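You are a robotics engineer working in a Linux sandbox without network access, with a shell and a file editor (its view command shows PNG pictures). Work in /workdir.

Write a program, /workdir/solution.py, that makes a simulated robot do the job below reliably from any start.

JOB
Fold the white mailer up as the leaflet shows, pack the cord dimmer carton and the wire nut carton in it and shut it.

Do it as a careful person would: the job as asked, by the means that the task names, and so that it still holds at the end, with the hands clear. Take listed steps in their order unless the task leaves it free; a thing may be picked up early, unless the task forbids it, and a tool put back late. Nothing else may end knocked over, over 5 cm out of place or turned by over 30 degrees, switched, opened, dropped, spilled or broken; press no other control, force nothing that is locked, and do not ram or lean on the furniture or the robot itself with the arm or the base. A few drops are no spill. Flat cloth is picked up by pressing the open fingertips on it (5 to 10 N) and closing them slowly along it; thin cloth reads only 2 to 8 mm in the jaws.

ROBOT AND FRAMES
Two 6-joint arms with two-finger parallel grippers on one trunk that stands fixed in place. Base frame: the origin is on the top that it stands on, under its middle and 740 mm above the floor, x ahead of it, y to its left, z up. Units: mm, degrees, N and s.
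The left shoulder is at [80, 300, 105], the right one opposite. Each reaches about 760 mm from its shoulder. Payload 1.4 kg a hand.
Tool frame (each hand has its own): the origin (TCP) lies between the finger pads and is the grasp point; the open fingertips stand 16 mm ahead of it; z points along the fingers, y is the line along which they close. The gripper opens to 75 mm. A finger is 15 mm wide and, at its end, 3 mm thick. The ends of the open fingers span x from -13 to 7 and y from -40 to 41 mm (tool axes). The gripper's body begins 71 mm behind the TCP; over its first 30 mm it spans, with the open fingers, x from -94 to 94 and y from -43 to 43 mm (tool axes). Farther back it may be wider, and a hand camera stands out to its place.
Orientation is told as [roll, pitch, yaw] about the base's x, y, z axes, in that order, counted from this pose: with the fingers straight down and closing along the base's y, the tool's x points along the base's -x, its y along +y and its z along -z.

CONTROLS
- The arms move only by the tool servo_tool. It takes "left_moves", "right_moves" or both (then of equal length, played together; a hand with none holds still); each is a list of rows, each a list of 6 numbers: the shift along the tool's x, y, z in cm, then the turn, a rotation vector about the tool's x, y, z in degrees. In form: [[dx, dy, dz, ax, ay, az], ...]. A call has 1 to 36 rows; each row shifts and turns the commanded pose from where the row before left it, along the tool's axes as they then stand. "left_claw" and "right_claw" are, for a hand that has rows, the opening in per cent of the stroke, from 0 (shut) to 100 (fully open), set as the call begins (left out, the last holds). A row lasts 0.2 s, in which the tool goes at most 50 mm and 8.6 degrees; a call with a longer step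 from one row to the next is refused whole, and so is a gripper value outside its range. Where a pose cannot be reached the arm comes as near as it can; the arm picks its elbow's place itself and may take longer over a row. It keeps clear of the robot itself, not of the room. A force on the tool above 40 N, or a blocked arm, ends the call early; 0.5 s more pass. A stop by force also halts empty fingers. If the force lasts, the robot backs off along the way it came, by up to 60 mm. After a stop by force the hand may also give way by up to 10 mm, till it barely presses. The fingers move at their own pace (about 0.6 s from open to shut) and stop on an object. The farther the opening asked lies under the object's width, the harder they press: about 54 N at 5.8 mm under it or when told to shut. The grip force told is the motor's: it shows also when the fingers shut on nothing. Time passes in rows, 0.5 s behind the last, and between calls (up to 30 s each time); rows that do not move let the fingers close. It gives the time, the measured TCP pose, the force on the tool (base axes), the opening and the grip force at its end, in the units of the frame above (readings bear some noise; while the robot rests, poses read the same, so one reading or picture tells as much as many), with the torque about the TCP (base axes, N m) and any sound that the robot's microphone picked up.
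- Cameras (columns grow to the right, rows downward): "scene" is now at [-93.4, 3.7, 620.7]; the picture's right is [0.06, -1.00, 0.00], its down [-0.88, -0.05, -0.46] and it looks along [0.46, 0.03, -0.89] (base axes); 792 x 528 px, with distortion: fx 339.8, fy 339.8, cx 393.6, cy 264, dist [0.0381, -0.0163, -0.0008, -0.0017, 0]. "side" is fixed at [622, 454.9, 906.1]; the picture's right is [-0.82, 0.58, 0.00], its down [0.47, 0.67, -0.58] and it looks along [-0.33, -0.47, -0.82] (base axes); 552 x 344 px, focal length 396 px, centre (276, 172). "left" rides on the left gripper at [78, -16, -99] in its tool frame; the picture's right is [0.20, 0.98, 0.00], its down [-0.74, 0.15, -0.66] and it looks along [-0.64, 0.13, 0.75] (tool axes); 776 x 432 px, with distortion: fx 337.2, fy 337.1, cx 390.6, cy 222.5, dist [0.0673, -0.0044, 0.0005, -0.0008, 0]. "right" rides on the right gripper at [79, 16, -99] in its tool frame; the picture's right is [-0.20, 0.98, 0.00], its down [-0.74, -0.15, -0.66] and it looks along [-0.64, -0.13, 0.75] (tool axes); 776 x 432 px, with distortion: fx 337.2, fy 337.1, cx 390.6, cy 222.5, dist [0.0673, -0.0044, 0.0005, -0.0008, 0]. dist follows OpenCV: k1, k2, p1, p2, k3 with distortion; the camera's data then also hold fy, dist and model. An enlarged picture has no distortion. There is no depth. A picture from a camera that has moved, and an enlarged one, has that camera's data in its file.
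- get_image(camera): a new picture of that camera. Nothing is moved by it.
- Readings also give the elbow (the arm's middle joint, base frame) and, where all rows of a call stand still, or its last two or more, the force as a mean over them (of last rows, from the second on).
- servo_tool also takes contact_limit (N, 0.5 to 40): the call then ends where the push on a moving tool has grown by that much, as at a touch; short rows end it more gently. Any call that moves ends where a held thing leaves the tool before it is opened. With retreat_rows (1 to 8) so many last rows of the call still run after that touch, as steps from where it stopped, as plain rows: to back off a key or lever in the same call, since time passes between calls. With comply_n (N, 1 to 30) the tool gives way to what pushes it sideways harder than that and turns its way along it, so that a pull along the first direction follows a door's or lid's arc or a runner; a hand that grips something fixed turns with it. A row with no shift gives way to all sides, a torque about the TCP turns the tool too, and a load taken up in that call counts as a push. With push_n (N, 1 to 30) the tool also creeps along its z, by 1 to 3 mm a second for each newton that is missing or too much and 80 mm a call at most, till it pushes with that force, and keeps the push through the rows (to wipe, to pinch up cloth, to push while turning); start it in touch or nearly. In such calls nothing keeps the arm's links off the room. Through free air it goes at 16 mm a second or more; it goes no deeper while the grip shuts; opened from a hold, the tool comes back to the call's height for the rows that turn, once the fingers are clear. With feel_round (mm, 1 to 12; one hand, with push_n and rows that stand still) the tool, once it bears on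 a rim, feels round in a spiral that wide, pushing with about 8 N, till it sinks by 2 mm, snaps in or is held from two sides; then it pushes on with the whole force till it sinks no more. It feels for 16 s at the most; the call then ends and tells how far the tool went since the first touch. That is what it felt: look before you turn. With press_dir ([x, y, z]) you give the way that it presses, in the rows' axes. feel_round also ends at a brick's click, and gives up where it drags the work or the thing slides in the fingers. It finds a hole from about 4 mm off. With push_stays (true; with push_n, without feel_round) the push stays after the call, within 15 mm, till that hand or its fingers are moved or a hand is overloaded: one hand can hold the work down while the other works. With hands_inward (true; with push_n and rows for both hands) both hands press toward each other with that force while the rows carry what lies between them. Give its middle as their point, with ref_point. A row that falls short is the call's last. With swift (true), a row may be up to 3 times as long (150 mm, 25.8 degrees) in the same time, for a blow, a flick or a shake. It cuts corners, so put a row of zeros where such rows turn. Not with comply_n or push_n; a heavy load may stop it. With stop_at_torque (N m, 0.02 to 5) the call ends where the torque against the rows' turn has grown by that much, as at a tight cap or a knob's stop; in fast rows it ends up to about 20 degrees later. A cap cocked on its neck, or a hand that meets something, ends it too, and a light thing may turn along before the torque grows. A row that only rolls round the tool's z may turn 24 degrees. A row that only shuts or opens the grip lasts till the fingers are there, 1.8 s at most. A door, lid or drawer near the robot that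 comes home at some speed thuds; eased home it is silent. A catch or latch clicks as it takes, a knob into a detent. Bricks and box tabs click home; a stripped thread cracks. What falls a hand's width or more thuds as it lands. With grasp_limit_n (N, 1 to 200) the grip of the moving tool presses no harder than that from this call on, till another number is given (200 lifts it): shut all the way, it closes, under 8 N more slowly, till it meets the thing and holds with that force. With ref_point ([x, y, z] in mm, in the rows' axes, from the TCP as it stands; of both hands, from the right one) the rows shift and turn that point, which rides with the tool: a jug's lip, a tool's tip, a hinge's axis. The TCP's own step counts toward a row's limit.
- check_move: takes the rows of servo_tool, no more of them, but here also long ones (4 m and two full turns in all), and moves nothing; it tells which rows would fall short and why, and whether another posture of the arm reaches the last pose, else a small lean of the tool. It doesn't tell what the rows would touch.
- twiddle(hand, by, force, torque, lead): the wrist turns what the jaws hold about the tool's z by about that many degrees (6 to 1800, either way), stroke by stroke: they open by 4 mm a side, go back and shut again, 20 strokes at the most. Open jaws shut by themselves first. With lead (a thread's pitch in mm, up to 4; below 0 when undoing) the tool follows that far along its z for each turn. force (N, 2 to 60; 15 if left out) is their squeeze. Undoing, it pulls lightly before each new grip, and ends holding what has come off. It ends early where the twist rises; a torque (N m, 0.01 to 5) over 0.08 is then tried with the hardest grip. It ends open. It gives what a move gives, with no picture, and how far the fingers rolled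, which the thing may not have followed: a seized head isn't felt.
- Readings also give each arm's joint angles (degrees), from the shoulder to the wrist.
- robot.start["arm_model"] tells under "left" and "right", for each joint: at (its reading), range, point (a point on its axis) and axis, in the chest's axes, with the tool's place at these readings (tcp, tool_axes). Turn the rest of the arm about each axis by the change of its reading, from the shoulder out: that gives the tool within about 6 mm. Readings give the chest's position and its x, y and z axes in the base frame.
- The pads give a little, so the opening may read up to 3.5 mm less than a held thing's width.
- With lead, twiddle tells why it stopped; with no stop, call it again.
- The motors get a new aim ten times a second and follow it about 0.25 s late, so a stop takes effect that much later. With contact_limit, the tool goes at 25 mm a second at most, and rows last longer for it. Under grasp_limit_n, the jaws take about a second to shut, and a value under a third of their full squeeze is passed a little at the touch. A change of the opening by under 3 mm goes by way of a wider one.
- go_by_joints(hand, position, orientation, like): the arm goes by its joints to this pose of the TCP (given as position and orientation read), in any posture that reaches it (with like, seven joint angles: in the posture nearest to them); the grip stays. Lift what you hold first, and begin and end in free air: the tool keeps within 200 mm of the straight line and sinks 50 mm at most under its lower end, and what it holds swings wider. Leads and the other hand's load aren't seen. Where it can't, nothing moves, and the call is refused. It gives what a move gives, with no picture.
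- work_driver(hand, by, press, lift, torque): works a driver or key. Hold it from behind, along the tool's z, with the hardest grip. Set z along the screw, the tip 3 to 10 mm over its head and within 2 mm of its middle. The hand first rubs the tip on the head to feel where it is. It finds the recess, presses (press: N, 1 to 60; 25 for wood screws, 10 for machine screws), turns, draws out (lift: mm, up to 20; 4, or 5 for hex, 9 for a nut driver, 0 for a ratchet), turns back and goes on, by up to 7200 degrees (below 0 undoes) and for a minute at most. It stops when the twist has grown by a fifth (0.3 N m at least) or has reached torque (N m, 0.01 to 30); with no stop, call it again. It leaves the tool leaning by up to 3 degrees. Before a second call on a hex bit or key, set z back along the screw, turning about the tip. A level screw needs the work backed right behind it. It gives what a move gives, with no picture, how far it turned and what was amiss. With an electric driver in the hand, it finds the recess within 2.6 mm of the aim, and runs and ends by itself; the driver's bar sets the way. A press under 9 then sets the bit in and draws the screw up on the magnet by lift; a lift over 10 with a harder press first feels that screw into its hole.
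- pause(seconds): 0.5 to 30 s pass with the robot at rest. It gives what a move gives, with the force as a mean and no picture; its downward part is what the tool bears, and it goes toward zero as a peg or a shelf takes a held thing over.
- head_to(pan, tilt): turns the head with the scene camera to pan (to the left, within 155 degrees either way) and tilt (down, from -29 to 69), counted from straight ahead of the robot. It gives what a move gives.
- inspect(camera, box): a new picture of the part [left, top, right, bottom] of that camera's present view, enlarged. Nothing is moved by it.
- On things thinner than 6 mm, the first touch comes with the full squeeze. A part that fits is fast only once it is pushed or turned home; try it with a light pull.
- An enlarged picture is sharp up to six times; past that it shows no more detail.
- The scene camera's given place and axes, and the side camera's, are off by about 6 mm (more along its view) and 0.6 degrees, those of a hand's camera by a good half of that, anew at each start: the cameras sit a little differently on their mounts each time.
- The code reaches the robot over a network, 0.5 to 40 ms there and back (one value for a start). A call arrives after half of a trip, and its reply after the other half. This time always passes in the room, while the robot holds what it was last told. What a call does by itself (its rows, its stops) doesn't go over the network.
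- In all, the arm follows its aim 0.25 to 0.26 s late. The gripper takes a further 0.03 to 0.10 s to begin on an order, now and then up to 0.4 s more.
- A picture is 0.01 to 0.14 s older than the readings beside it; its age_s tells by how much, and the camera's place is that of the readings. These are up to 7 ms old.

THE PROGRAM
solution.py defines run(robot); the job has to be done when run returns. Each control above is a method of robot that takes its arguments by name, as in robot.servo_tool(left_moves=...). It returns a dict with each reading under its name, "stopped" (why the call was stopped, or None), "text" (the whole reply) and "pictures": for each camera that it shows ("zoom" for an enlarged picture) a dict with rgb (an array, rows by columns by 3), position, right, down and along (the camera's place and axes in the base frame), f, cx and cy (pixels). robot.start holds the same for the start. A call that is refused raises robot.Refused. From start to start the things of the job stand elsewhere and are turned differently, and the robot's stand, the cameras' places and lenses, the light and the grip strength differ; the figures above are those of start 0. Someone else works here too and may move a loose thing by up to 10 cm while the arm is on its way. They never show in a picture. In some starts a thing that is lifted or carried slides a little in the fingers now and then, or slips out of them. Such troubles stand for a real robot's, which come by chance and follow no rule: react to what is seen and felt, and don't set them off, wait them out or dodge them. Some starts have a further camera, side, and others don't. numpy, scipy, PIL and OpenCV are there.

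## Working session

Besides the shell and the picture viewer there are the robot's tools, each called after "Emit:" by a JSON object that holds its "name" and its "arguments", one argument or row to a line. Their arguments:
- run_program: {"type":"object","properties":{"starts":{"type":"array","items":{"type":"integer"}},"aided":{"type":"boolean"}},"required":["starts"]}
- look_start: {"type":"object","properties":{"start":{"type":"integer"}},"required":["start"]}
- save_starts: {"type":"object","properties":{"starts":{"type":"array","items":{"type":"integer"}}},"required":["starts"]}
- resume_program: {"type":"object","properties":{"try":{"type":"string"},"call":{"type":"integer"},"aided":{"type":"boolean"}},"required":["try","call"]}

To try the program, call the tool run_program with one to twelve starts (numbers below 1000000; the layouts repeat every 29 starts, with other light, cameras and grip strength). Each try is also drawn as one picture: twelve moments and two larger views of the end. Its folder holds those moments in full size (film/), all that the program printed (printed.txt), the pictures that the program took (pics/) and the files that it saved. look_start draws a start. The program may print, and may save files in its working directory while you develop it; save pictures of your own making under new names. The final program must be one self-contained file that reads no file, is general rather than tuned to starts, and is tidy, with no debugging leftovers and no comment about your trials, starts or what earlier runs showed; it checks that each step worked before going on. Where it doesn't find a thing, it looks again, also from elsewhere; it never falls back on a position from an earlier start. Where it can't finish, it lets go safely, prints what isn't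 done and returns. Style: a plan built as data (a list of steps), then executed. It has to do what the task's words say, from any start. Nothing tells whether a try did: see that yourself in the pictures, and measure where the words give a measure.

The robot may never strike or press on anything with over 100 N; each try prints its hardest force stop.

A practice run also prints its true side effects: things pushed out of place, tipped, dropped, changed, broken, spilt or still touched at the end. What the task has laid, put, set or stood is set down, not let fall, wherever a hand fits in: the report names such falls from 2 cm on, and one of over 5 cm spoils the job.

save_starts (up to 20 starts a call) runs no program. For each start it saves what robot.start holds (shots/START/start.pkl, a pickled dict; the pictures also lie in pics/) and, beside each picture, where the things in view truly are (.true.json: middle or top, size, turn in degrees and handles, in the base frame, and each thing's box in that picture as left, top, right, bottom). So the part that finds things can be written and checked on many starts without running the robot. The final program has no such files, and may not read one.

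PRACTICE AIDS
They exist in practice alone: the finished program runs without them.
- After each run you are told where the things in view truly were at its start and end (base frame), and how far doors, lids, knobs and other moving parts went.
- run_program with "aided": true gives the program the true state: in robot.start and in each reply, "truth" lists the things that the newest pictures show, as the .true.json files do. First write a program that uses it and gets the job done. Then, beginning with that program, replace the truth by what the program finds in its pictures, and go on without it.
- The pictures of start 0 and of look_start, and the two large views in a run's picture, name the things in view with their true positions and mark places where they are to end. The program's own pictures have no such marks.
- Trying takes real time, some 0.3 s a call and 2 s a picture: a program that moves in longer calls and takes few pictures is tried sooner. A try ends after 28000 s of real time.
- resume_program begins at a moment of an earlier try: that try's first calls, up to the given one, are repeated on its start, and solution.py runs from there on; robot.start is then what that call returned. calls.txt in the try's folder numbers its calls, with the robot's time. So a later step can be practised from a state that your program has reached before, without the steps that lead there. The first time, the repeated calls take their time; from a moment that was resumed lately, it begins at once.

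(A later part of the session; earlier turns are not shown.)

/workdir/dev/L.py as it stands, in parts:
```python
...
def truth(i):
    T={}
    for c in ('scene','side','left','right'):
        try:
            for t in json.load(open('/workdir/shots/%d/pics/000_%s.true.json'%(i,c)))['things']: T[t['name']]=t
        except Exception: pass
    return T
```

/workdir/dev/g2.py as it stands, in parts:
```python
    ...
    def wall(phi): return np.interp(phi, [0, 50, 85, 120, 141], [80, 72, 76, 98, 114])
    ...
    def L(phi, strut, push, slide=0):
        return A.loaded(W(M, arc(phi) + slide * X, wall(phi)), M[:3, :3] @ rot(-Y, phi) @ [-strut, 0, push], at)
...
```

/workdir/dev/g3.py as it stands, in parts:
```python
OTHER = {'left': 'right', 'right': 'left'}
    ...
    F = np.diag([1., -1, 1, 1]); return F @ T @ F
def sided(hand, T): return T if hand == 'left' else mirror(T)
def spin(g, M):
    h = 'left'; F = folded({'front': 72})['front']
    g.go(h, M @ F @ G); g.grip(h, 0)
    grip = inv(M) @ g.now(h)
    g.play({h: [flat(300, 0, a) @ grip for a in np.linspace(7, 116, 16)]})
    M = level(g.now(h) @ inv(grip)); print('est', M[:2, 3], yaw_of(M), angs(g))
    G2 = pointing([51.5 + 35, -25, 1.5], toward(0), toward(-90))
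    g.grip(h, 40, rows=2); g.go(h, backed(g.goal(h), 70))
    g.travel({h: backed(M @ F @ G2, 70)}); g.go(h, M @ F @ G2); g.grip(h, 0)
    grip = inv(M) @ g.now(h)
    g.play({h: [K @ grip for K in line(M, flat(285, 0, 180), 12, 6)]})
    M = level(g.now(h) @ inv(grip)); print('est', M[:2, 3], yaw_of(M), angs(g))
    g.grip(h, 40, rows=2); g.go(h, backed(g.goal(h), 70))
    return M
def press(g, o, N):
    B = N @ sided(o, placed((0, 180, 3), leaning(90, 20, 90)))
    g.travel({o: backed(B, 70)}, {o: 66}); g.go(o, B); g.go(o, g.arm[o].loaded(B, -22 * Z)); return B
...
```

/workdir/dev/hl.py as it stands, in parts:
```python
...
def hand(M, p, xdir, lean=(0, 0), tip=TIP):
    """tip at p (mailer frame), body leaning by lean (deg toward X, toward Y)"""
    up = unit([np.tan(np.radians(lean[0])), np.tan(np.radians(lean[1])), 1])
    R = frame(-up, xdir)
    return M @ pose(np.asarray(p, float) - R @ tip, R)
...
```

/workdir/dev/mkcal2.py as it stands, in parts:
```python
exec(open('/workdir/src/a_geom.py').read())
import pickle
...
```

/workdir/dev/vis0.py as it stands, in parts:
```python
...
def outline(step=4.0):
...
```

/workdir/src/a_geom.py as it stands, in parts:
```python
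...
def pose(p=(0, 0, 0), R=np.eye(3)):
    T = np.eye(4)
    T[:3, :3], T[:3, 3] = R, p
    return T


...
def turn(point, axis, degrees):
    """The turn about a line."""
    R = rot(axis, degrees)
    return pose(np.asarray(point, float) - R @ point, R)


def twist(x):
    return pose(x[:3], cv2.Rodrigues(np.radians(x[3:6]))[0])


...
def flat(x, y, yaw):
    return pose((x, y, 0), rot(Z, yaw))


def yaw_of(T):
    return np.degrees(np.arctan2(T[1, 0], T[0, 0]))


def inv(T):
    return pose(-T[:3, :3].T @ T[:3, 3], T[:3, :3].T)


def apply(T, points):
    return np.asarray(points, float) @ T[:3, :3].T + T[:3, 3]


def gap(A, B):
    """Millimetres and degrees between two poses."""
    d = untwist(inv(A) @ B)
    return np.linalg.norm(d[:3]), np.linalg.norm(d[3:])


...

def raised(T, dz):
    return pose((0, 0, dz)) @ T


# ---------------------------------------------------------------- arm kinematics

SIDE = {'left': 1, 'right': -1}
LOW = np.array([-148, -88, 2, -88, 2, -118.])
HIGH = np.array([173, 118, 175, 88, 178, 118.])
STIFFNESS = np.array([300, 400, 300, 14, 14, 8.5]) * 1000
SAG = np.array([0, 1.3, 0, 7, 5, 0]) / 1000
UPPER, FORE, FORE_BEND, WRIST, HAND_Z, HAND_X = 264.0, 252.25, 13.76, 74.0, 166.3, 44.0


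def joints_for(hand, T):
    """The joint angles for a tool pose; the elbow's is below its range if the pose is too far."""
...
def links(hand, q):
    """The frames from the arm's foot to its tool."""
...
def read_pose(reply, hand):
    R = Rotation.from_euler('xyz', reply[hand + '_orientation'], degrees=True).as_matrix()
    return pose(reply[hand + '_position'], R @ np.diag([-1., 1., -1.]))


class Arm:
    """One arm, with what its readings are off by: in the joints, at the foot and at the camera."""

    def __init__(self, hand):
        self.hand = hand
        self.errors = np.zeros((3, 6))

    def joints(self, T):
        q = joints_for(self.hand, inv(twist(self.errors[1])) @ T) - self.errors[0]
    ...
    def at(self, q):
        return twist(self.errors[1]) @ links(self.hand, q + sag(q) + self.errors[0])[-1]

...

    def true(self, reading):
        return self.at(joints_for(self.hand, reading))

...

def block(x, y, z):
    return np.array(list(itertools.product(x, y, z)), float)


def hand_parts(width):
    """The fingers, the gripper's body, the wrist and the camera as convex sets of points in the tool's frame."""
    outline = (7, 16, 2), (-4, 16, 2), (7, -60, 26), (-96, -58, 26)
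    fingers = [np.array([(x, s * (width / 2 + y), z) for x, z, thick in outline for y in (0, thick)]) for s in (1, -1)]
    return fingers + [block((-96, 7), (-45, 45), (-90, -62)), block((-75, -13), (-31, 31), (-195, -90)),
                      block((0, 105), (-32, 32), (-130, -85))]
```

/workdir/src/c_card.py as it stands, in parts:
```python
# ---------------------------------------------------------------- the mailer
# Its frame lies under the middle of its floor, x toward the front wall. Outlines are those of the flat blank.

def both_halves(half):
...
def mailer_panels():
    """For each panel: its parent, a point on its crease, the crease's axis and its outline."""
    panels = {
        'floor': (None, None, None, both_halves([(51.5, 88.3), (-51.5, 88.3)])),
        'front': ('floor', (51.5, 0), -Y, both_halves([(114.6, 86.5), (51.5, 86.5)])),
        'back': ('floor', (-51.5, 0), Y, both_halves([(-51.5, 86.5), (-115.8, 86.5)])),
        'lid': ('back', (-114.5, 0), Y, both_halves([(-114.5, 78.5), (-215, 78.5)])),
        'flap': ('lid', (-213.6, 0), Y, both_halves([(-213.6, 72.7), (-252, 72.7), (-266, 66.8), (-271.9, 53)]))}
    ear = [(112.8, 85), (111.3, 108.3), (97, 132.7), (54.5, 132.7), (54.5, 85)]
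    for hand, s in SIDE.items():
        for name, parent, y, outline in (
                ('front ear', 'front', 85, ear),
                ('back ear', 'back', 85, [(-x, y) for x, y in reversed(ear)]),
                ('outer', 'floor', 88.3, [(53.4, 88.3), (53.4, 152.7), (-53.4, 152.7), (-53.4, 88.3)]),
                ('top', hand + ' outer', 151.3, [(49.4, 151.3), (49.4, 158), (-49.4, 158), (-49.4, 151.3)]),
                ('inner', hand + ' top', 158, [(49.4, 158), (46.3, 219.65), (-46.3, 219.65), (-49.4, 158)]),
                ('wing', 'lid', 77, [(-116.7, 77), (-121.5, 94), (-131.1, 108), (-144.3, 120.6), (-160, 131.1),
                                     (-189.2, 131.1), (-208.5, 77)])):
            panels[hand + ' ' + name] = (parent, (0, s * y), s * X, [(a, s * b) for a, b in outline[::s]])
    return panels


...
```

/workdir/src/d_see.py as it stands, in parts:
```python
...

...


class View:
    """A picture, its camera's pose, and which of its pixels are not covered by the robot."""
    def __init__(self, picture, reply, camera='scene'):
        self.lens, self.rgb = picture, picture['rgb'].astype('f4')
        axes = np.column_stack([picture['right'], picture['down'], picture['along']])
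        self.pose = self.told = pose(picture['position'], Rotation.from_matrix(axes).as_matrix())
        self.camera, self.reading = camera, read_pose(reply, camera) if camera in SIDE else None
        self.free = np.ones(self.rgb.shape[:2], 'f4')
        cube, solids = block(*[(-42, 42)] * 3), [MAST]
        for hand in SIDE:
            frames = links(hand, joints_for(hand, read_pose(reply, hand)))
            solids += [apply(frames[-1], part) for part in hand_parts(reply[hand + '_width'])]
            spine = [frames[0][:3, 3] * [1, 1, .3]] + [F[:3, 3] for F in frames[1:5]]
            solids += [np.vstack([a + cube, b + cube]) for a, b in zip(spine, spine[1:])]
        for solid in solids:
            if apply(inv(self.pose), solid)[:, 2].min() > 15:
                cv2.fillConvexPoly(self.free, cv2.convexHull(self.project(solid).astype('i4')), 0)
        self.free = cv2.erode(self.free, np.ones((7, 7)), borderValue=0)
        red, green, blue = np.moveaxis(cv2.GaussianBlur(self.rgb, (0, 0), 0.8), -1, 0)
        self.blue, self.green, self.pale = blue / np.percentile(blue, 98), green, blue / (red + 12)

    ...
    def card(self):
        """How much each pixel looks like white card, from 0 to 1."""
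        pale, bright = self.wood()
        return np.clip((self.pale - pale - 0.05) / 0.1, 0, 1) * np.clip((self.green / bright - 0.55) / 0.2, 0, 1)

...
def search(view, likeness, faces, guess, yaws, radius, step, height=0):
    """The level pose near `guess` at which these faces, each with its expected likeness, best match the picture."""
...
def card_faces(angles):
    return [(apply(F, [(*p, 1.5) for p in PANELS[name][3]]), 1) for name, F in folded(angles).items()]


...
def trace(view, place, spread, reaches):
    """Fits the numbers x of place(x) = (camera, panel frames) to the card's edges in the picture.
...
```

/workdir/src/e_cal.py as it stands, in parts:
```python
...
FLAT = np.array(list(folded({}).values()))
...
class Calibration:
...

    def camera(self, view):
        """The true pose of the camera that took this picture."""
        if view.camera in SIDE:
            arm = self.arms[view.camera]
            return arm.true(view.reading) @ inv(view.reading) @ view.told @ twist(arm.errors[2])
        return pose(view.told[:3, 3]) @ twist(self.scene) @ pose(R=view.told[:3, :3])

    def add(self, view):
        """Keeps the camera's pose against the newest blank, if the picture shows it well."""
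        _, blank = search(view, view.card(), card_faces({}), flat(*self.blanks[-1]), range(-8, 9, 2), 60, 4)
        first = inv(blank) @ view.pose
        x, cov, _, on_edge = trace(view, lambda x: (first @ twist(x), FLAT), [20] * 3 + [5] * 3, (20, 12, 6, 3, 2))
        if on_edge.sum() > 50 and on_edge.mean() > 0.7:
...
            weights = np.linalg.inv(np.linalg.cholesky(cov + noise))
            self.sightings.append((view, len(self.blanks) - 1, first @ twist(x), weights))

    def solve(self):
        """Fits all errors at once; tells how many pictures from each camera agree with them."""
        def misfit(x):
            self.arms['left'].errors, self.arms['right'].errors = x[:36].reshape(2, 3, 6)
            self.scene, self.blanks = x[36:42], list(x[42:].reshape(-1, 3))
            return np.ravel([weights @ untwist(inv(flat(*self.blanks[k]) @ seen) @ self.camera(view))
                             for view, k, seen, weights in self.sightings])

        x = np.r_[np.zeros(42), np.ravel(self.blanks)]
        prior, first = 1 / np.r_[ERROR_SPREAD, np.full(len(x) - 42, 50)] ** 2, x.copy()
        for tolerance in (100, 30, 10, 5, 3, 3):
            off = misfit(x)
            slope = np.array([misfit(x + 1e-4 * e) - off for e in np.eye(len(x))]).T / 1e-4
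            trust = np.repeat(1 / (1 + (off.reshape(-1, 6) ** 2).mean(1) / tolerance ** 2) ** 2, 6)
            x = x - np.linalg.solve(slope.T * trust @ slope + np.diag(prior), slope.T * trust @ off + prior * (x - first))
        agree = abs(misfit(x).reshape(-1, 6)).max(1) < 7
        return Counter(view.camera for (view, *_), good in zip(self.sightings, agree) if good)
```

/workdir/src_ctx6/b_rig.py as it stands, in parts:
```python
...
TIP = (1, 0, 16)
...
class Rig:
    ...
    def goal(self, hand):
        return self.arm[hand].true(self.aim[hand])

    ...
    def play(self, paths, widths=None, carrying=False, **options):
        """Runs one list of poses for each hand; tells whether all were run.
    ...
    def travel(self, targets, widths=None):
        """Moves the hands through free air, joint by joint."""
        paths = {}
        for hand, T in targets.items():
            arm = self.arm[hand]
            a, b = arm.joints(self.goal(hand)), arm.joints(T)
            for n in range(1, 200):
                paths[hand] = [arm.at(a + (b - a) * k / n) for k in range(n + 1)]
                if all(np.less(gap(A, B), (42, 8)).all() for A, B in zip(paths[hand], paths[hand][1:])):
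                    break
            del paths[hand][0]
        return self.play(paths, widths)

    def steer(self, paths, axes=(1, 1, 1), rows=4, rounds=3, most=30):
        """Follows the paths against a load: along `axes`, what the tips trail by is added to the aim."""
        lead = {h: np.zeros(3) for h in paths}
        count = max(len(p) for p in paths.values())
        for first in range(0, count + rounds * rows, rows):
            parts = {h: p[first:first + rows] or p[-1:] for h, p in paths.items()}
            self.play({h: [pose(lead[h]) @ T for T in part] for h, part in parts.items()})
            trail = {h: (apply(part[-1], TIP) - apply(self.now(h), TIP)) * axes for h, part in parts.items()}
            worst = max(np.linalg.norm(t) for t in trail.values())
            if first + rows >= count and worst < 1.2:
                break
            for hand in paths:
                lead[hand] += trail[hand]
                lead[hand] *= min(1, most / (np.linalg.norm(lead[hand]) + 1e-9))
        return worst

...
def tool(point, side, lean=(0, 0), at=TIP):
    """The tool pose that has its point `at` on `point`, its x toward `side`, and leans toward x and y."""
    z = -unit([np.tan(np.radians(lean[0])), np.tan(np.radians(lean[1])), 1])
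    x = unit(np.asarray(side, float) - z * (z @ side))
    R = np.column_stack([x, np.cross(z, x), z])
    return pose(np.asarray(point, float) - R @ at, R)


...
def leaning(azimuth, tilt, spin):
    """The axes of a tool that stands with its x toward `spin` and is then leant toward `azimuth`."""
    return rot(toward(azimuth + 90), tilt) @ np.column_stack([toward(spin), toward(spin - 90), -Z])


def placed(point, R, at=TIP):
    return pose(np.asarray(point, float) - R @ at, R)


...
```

```bash
cd /workdir && python3 - <<'EOF'
s=open('src/c_card.py').read()
s=s.replace("# Its frame lies under the middle of its floor, x toward the front wall. Outlines are those of the flat blank.",
"# Its frame lies under the middle of its floor, x toward the front wall. Outlines are those of the flat blank.\n# Left and right are as seen from before the front wall.")
s=s.replace("(parent, (0, s * y), s * X, [(a, s * b) for a, b in outline[::s]])","(parent, (0, -s * y), -s * X, [(a, -s * b) for a, b in outline])")
open('src/c_card.py','w').write(s)

s=open('src/a_geom.py').read()
s=s.replace("SIDE = {'left': 1, 'right': -1}\n","SIDE = {'left': 1, 'right': -1}\nOTHER = {'left': 'right', 'right': 'left'}\n")
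s=s.replace('''def raised(T, dz):
    return pose((0, 0, dz)) @ T
''','''def raised(T, dz):
    return pose((0, 0, dz)) @ T


def block(x, y, z):
    return np.array(list(itertools.product(x, y, z)), float)


def distance(points, a, b):
    """How near the points come to the stretch from a to b."""
    points, way = points - a, np.subtract(b, a)
    return np.linalg.norm(points - np.outer(np.clip(points @ way / (way @ way), 0, 1), way), axis=1).min()
''')
a=s.rindex('def block'); b=s.index('def hand_parts'); parts=s[b:]; s=s[:a].rstrip('\n')+'\n'
s=s.replace("class Arm:",parts+"\n\nHAND = np.vstack(hand_parts(75))\n\n\nclass Arm:")
s=s.replace('''    def true(self, reading):''','''    def room(self, T):
        """The least of the joints' margin and the hand's distance from its own arm and from the mast."""
        q, points = self.joints(T), apply(T, HAND)
        frames = links(self.hand, q)
        foot, shoulder, elbow = (F[:3, 3] for F in frames[:3])
        motor = apply(frames[3], [(-75, 0, 74)])
        return min((q - LOW).min(), (HIGH - q).min(), distance(points, foot * [1, 1, 0], foot) - 55,
                   distance(points, shoulder, elbow) - 45, distance(points, *MAST) - 50, distance(motor, *MAST) - 85)

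    def between(self, A, B):
        """Poses from A (left out) to B, joint by joint."""
        a, b = self.joints(A), self.joints(B)
        for n in itertools.count(max(1, int(abs(b - a).max() / 12))):
            path = [self.at(a + (b - a) * k / n) for k in range(n + 1)]
            if all(np.less(gap(P, Q), (42, 8)).all() for P, Q in zip(path, path[1:])):
                return path[1:]

    def true(self, reading):''')
s=s.replace("UPPER, FORE, FORE_BEND, WRIST","MAST = (0, 0, 0), (-160, 0, 540)\nUPPER, FORE, FORE_BEND, WRIST",1)
open('src/a_geom.py','w').write(s)

s=open('src/d_see.py').read()
s=s.replace("MAST = np.vstack([block((-42, 42), (-42, 42), (0, 40)), block((-140, -100), (-22, 22), (400,))])\n\n\n","")
s=s.replace("cube, solids = block(*[(-42, 42)] * 3), [MAST]","cube = block(*[(-42, 42)] * 3)\n        solids = [np.vstack([cube * [1, 1, .5] + 20 * Z, cube / 2 + np.multiply(MAST[1], .75)])]")
open('src/d_see.py','w').write(s)

s=open('src/b_rig.py').read()
a=s.index("        paths = {}\n        for hand, T in targets.items():"); b=s.index("    def steer")
s=s[:a]+'''        return self.play({h: self.arm[h].between(self.goal(h), T) for h, T in targets.items()}, widths)

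    def anchor(self, hand):
        """Tells the arm its aim outright, so that no error of the steps before stays in it."""
        T = self.aim[hand]
        angles = Rotation.from_matrix(T[:3, :3] @ np.diag([-1., 1., -1.])).as_euler('xyz', degrees=True)
        self.reply = self.robot.go_by_joints(hand=hand, position=T[:3, 3].tolist(), orientation=angles.tolist(),
                                             like=np.ravel(self.reply[hand + '_joint angles']).tolist())

'''+s[b:]
s=s.rstrip('\n')+'''


def sided(hand, T):
    """A pose of the left hand, or its mirror image for the right one."""
    mirror = np.diag([1., SIDE[hand], 1, 1])
    return mirror @ T @ mirror


def level(T):
    return flat(T[0, 3], T[1, 3], yaw_of(T))


def parked(hand, swung=0):
    """A pose in which the arm leaves the work in view; it can be swung outward about its foot."""
    return sided(hand, turn((60, 300, 0), Z, swung) @ placed((270, 300, 150), leaning(180, 30, 120)))
'''
open('src/b_rig.py','w').write(s)

s=open('src/e_cal.py').read()
a=s.index("        _, blank = search"); b=s.index("    def solve")
s=s[:a]+'''        guess = flat(*self.blanks[-1])
        for blank in (guess, search(view, view.card(), card_faces({}), guess, range(-6, 7, 2), 40, 4)[1]):
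            first = inv(blank) @ view.pose
            x, cov, _, on_edge = trace(view, lambda x: (first @ twist(x), FLAT), [20] * 3 + [5] * 3, (28, 16, 8, 4, 2))
            if on_edge.sum() > 50 and on_edge.mean() > 0.75:
                noise = np.diag([.3] * 3 + [.07] * 3) ** 2 * (1 if view.camera in SIDE else 0.1)
                weights = np.linalg.inv(np.linalg.cholesky(cov + noise))
                self.sightings.append((view.sight, len(self.blanks) - 1, first @ twist(x), weights))
                return

'''+s[b:]
s=s.replace('''    def camera(self, view):
        """The true pose of the camera that took this picture."""
        if view.camera in SIDE:
            arm = self.arms[view.camera]
            return arm.true(view.reading) @ inv(view.reading) @ view.told @ twist(arm.errors[2])
        return pose(view.told[:3, 3]) @ twist(self.scene) @ pose(R=view.told[:3, :3])
''','''    def camera(self, name, told, reading):
        """The true pose of a camera, from the pose told for it and the reading of its hand."""
        if name in SIDE:
            return self.arms[name].true(reading) @ inv(reading) @ told @ twist(self.arms[name].errors[2])
        return pose(told[:3, 3]) @ twist(self.scene) @ pose(R=told[:3, :3])
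''').replace("self.camera(view))","self.camera(*sight))").replace("for view, k, seen, weights in","for sight, k, seen, weights in")
s=s.replace("Counter(view.camera for (view, *_), good in","Counter(sight[0] for (sight, *_), good in").replace("view.camera in SIDE","view.sight[0] in SIDE")
s+='''

def viewpoints(arm, start, other, blank, count, seed):
    """Poses, as unlike each other as can be, from which the hand's camera sees the blank; safe in this order."""
    def safe(T):
        points = apply(T, HAND)
        return (points[:, 2].min() > 42 and points[:, 0].min() > 30 and abs(points[:, 1]).max() < 450
                and arm.room(T) > 8 and distance(points, *apply(other, [TIP, (-44, 0, -190)])) > 170)

    random, options = np.random.default_rng(seed), []
    for _ in range(2500):
        azimuth, spin, tilt, x, y, height = random.uniform((0, 0, 0, -130, -90, 45), (360, 360, 58, 60, 90, 110))
        R = leaning(azimuth, tilt, spin)
        eye, along = R @ (78, 0, -115) + height * Z, R @ (-.64, 0, .75)
        T = placed(apply(blank, (x, y, height)) - (eye - along * eye[2] / along[2]), R)
        if along[2] < -0.5 and safe(T):
            options.append(T)
    if not options:
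        return []
    joints, picked = np.array([arm.joints(T) for T in options]) * [1, 1, 1, 1, 1, .4], [0]
    while len(picked) < count:
        picked.append(np.linalg.norm(joints[:, None] - joints[picked], axis=2).min(1).argmax())
    tour = [start]
    for k in sorted(picked, key=lambda k: joints[k, 5]):
        if all(apply(T, HAND)[:, 2].min() > 30 and arm.room(T) > 2 for T in arm.between(tour[-1], options[k])):
            tour.append(options[k])
    return tour[1:]
'''
open('src/e_cal.py','w').write(s)
s=open('src/d_see.py').read()
s=s.replace("self.pose = self.told = pose(","self.pose = pose(").replace("        self.camera, self.reading = camera, read_pose(reply, camera) if camera in SIDE else None\n","        self.sight = camera, self.pose, read_pose(reply, camera) if camera in SIDE else None\n")
open('src/d_see.py','w').write(s)
EOF
cat > dev/v4.py <<'EOF'
exec(open('/workdir/dev/L.py').read())
for i in (0,1,6,10,19,20,22,-1):
    t=truth(max(i,0))['white mailer']; B=flat(*t['centre'][:2],t['yaw']-90) if i>=0 else flat(265,0,30)
    for h in SIDE:
        t0=time.time(); a=Arm(h); V=viewpoints(a,parked(h,45),parked(OTHER[h],45),B,6 if i>=0 else 10,0)
        P=[parked(h,45)]+V+[parked(h,45)]; path=[T for A,B_ in zip(P,P[1:]) for T in a.between(A,B_)]
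        print(i,h,len(V),'%.1fs'%(time.time()-t0),'rows',len(path),'low %.0f room %.0f'%(min(apply(T,HAND)[:,2].min() for T in path),min(a.room(T) for T in path)),np.ptp([a.joints(T) for T in V],axis=0).round())
print(joints_for('left',parked('left')),Arm('left').room(parked('left')))
# carton grasps
for i in range(29):
    T=truth(i); o=[]
    for h,n in (('left','cord dimmer carton'),('right','wire nut carton')):
        C=flat(*T[n]['centre'][:2],T[n]['yaw']); o.append([int(max(Arm(h).room(C@tool((0,0,4),s*X,(s*l,0))) for s in (1,-1))) for l in (0,-12,-24)])
    print(i,o,end='; ')
EOF
python3 dev/v4.py
```

```text
0 left 6 0.9s rows 85 low 38 room 8 [ 45.  85.  72.  52.  75. 203.]
0 right 6 0.6s rows 85 low 45 room 1 [ 69.  74.  79.  67.  70. 183.]
1 left 6 0.7s rows 90 low 45 room 9 [ 78.  60.  82.  76. 100. 211.]
1 right 6 0.7s rows 82 low 38 room 9 [ 76.  58.  63.  62.  91. 200.]
6 left 2 0.7s rows 46 low 74 room 10 [54. 31.  6. 11. 35. 18.]
6 right 4 0.8s rows 75 low 31 room 9 [ 26.  36.  64.  47.  38. 183.]
10 left 3 1.1s rows 40 low 42 room 8 [65. 60. 19. 14. 34. 33.]
10 right 6 1.0s rows 89 low 38 room 13 [ 27.  56.  87.  92.  92. 189.]
19 left 6 0.8s rows 94 low 48 room -24 [ 73.  88.  78.  31.  89. 217.]
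19 right 6 0.8s rows 82 low 45 room 10 [ 58.  70.  85.  65.  61. 171.]
20 left 6 1.0s rows 91 low 42 room 3 [108.  54.  43.  25.  92. 211.]
20 right 6 1.0s rows 86 low 44 room 9 [ 34.  62.  96.  96.  99. 180.]
22 left 5 1.0s rows 86 low 41 room 10 [ 45.  59.  74.  75.  74. 173.]
22 right 3 1.0s rows 55 low 43 room 9 [49. 66. 49. 50. 65. 19.]
-1 left 10 1.1s rows 121 low 40 room 9 [ 74. 110. 103.  79. 107. 214.]
-1 right 10 1.1s rows 121 low 43 room 9 [ 73.  76.  87.  75.  93. 205.]
[ 15.73 -36.16 124.83  62.27  97.79 -46.29] 26.251150132920948
0 [[26, 26, 30], [37, 30, 24]]; 1 [[36, 25, 14], [36, 30, 23]]; 2 [[30, 22, 20], [36, 32, 38]]; 3 [[-102, -102, -102], [35, 25, 14]]; 4 [[36, 36, 35], [36, 24, 13]]; 5 [[37, 29, 21], [37, 38, 37]]; 6 [[32, 28, 34], [36, 32, 39]]; 7 [[25, 30, 28], [37, 37, 36]]; 8 [[36, 27, 17], [32, 33, 32]]; 9 [[37, 27, 17], [10, 12, 17]]; 10 [[37, 37, 36], [36, 24, 13]]; 11 [[33, 27, 17], [33, 30, 25]]; 12 [[32, 32, 31], [-49, -45, -38]]; 13 [[37, 32, 28], [36, 31, 25]]; 14 [[32, 20, 8], [36, 31, 25]]; 15 [[36, 27, 17], [27, 29, 24]]; 16 [[-3, 13, 21], [31, 33, 30]]; 17 [[37, 30, 24], [30, 30, 32]]; 18 [[34, 23, 12], [36, 32, 28]]; 19 [[36, 31, 24], [31, 27, 17]]; 20 [[36, 30, 30], [33, 18, 4]]; 21 [[37, 27, 18], [36, 31, 26]]; 22 [[9, 27, 19], [20, 27, 22]]; 23 [[35, 31, 36], [26, 26, 24]]; 24 [[36, 23, 11], [30, 32, 32]]; 25 [[33, 25, 20], [31, 29, 20]]; 26 [[36, 24, 12], [37, 30, 24]]; 27 [[26, 8, -12], [18, 38, 37]]; 28 [[30, 14, -2], [37, 27, 16]]; 
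```

```bash
cd /workdir && ls -la . src dev state 2>/dev/null
```

```text
.:
total 96
drwxr-xr-x 11 agent agent  4096 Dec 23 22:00 .
drwxr-xr-x 22 root  root   4096 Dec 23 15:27 ..
drwxr-xr-x  2 agent agent  4096 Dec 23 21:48 __pycache__
drwxr-xr-x  2 agent agent  4096 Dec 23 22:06 dev
-rwxr-xr-x  1 agent agent    83 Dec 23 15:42 mk.sh
drwxr-xr-x  2 agent agent  4096 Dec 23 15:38 pics
drwxr-xr-x 67 agent agent  4096 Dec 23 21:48 runs
drwxr-xr-x 31 agent agent  4096 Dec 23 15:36 shots
-rw-r--r--  1 agent agent   573 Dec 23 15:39 show.py
-rw-r--r--  1 agent agent 36301 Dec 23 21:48 solution.py
drwxr-xr-x  2 agent agent  4096 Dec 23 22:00 src
drwxr-xr-x  2 agent agent  4096 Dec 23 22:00 src_ctx6
drwxr-xr-x  3 agent agent  4096 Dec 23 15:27 start0
drwxr-xr-x  2 agent agent  4096 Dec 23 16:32 state

dev:
total 236
drwxr-xr-x  2 agent agent 4096 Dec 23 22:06 .
drwxr-xr-x 11 agent agent 4096 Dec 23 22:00 ..
-rw-r--r--  1 agent agent 1150 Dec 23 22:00 L.py
-rw-r--r--  1 agent agent 3950 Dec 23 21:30 d.py
-rw-r--r--  1 agent agent 2480 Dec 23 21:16 dry.py
-rw-r--r--  1 agent agent 1241 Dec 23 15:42 e1.py
-rw-r--r--  1 agent agent  787 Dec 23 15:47 e2.py
-rw-r--r--  1 agent agent 2159 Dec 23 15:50 e3.py
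-rw-r--r--  1 agent agent 1559 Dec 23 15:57 e4.py
-rw-r--r--  1 agent agent 1481 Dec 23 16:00 e5.py
-rw-r--r--  1 agent agent 1161 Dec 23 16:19 e6.py
-rw-r--r--  1 agent agent 2272 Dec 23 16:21 e7.py
-rw-r--r--  1 agent agent  942 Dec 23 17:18 f1.py
-rw-r--r--  1 agent agent  813 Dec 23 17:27 f2.py
-rw-r--r--  1 agent agent 1291 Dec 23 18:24 f3.py
-rw-r--r--  1 agent agent 3623 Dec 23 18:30 g1.py
-rw-r--r--  1 agent agent 2739 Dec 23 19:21 g2.py
-rw-r--r--  1 agent agent 3874 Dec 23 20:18 g3.py
-rw-r--r--  1 agent agent 2593 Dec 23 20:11 g4.py
-rw-r--r--  1 agent agent 3615 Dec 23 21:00 g5.py
-rw-r--r--  1 agent agent 3516 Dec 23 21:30 g6.py
-rw-r--r--  1 agent agent 1782 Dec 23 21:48 g7.py
-rw-r--r--  1 agent agent 1822 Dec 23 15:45 geo.py
-rw-r--r--  1 agent agent  743 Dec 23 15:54 hl.py
-rw-r--r--  1 agent agent 1768 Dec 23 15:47 kin.py
-rw-r--r--  1 agent agent  454 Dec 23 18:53 lg.py
-rw-r--r--  1 agent agent  783 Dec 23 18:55 lg2.py
-rw-r--r--  1 agent agent 3328 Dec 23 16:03 lib0.py
-rw-r--r--  1 agent agent 1035 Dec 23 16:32 mkcal.py
-rw-r--r--  1 agent agent 1359 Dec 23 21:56 mkcal2.py
-rw-r--r--  1 agent agent  644 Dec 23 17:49 ov.py
-rw-r--r--  1 agent agent  883 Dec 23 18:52 s10.py
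-rw-r--r--  1 agent agent  597 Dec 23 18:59 s11.py
-rw-r--r--  1 agent agent 1608 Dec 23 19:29 s12.py
-rw-r--r--  1 agent agent  400 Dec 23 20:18 s13.py
-rw-r--r--  1 agent agent  608 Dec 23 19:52 s14.py
-rw-r--r--  1 agent agent  768 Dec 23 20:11 s15.py
-rw-r--r--  1 agent agent  914 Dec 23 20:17 s16.py
-rw-r--r--  1 agent agent  858 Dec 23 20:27 s17.py
-rw-r--r--  1 agent agent  857 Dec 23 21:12 s18.py
-rw-r--r--  1 agent agent 1811 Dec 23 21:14 s19.py
-rw-r--r--  1 agent agent  629 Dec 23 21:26 s20.py
-rw-r--r--  1 agent agent  925 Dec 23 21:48 s21.py
-rw-r--r--  1 agent agent 7108 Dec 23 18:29 sim.py
-rw-r--r--  1 agent agent  627 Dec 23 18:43 t1.py
-rw-r--r--  1 agent agent  599 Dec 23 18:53 t2.py
-rw-r--r--  1 agent agent 1672 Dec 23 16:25 tc.py
-rw-r--r--  1 agent agent 2507 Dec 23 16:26 tc2.py
-rw-r--r--  1 agent agent 1902 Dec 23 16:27 tc3.py
-rw-r--r--  1 agent agent  936 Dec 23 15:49 tg.py
-rw-r--r--  1 agent agent 1027 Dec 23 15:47 tk.py
-rw-r--r--  1 agent agent 1057 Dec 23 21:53 v1.py
-rw-r--r--  1 agent agent  576 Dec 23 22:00 v2.py
-rw-r--r--  1 agent agent 1424 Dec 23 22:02 v3.py
-rw-r--r--  1 agent agent  994 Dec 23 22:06 v4.py
-rw-r--r--  1 agent agent 3923 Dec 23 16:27 vis0.py
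-rw-r--r--  1 agent agent 1631 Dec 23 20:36 x.py
-rw-r--r--  1 agent agent 2337 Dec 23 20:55 y.py

src:
total 48
drwxr-xr-x  2 agent agent 4096 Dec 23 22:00 .
drwxr-xr-x 11 agent agent 4096 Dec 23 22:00 ..
-rw-r--r--  1 agent agent 7248 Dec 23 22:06 a_geom.py
-rw-r--r--  1 agent agent 6929 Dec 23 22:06 b_rig.py
-rw-r--r--  1 agent agent 2187 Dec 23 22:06 c_card.py
-rw-r--r--  1 agent agent 9159 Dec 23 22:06 d_see.py
-rw-r--r--  1 agent agent 4160 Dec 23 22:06 e_cal.py

state:
total 12
drwxr-xr-x  2 agent agent 4096 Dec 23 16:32 .
drwxr-xr-x 11 agent agent 4096 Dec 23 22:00 ..
-rw-r--r--  1 agent agent  489 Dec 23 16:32 cal1.pkl
```

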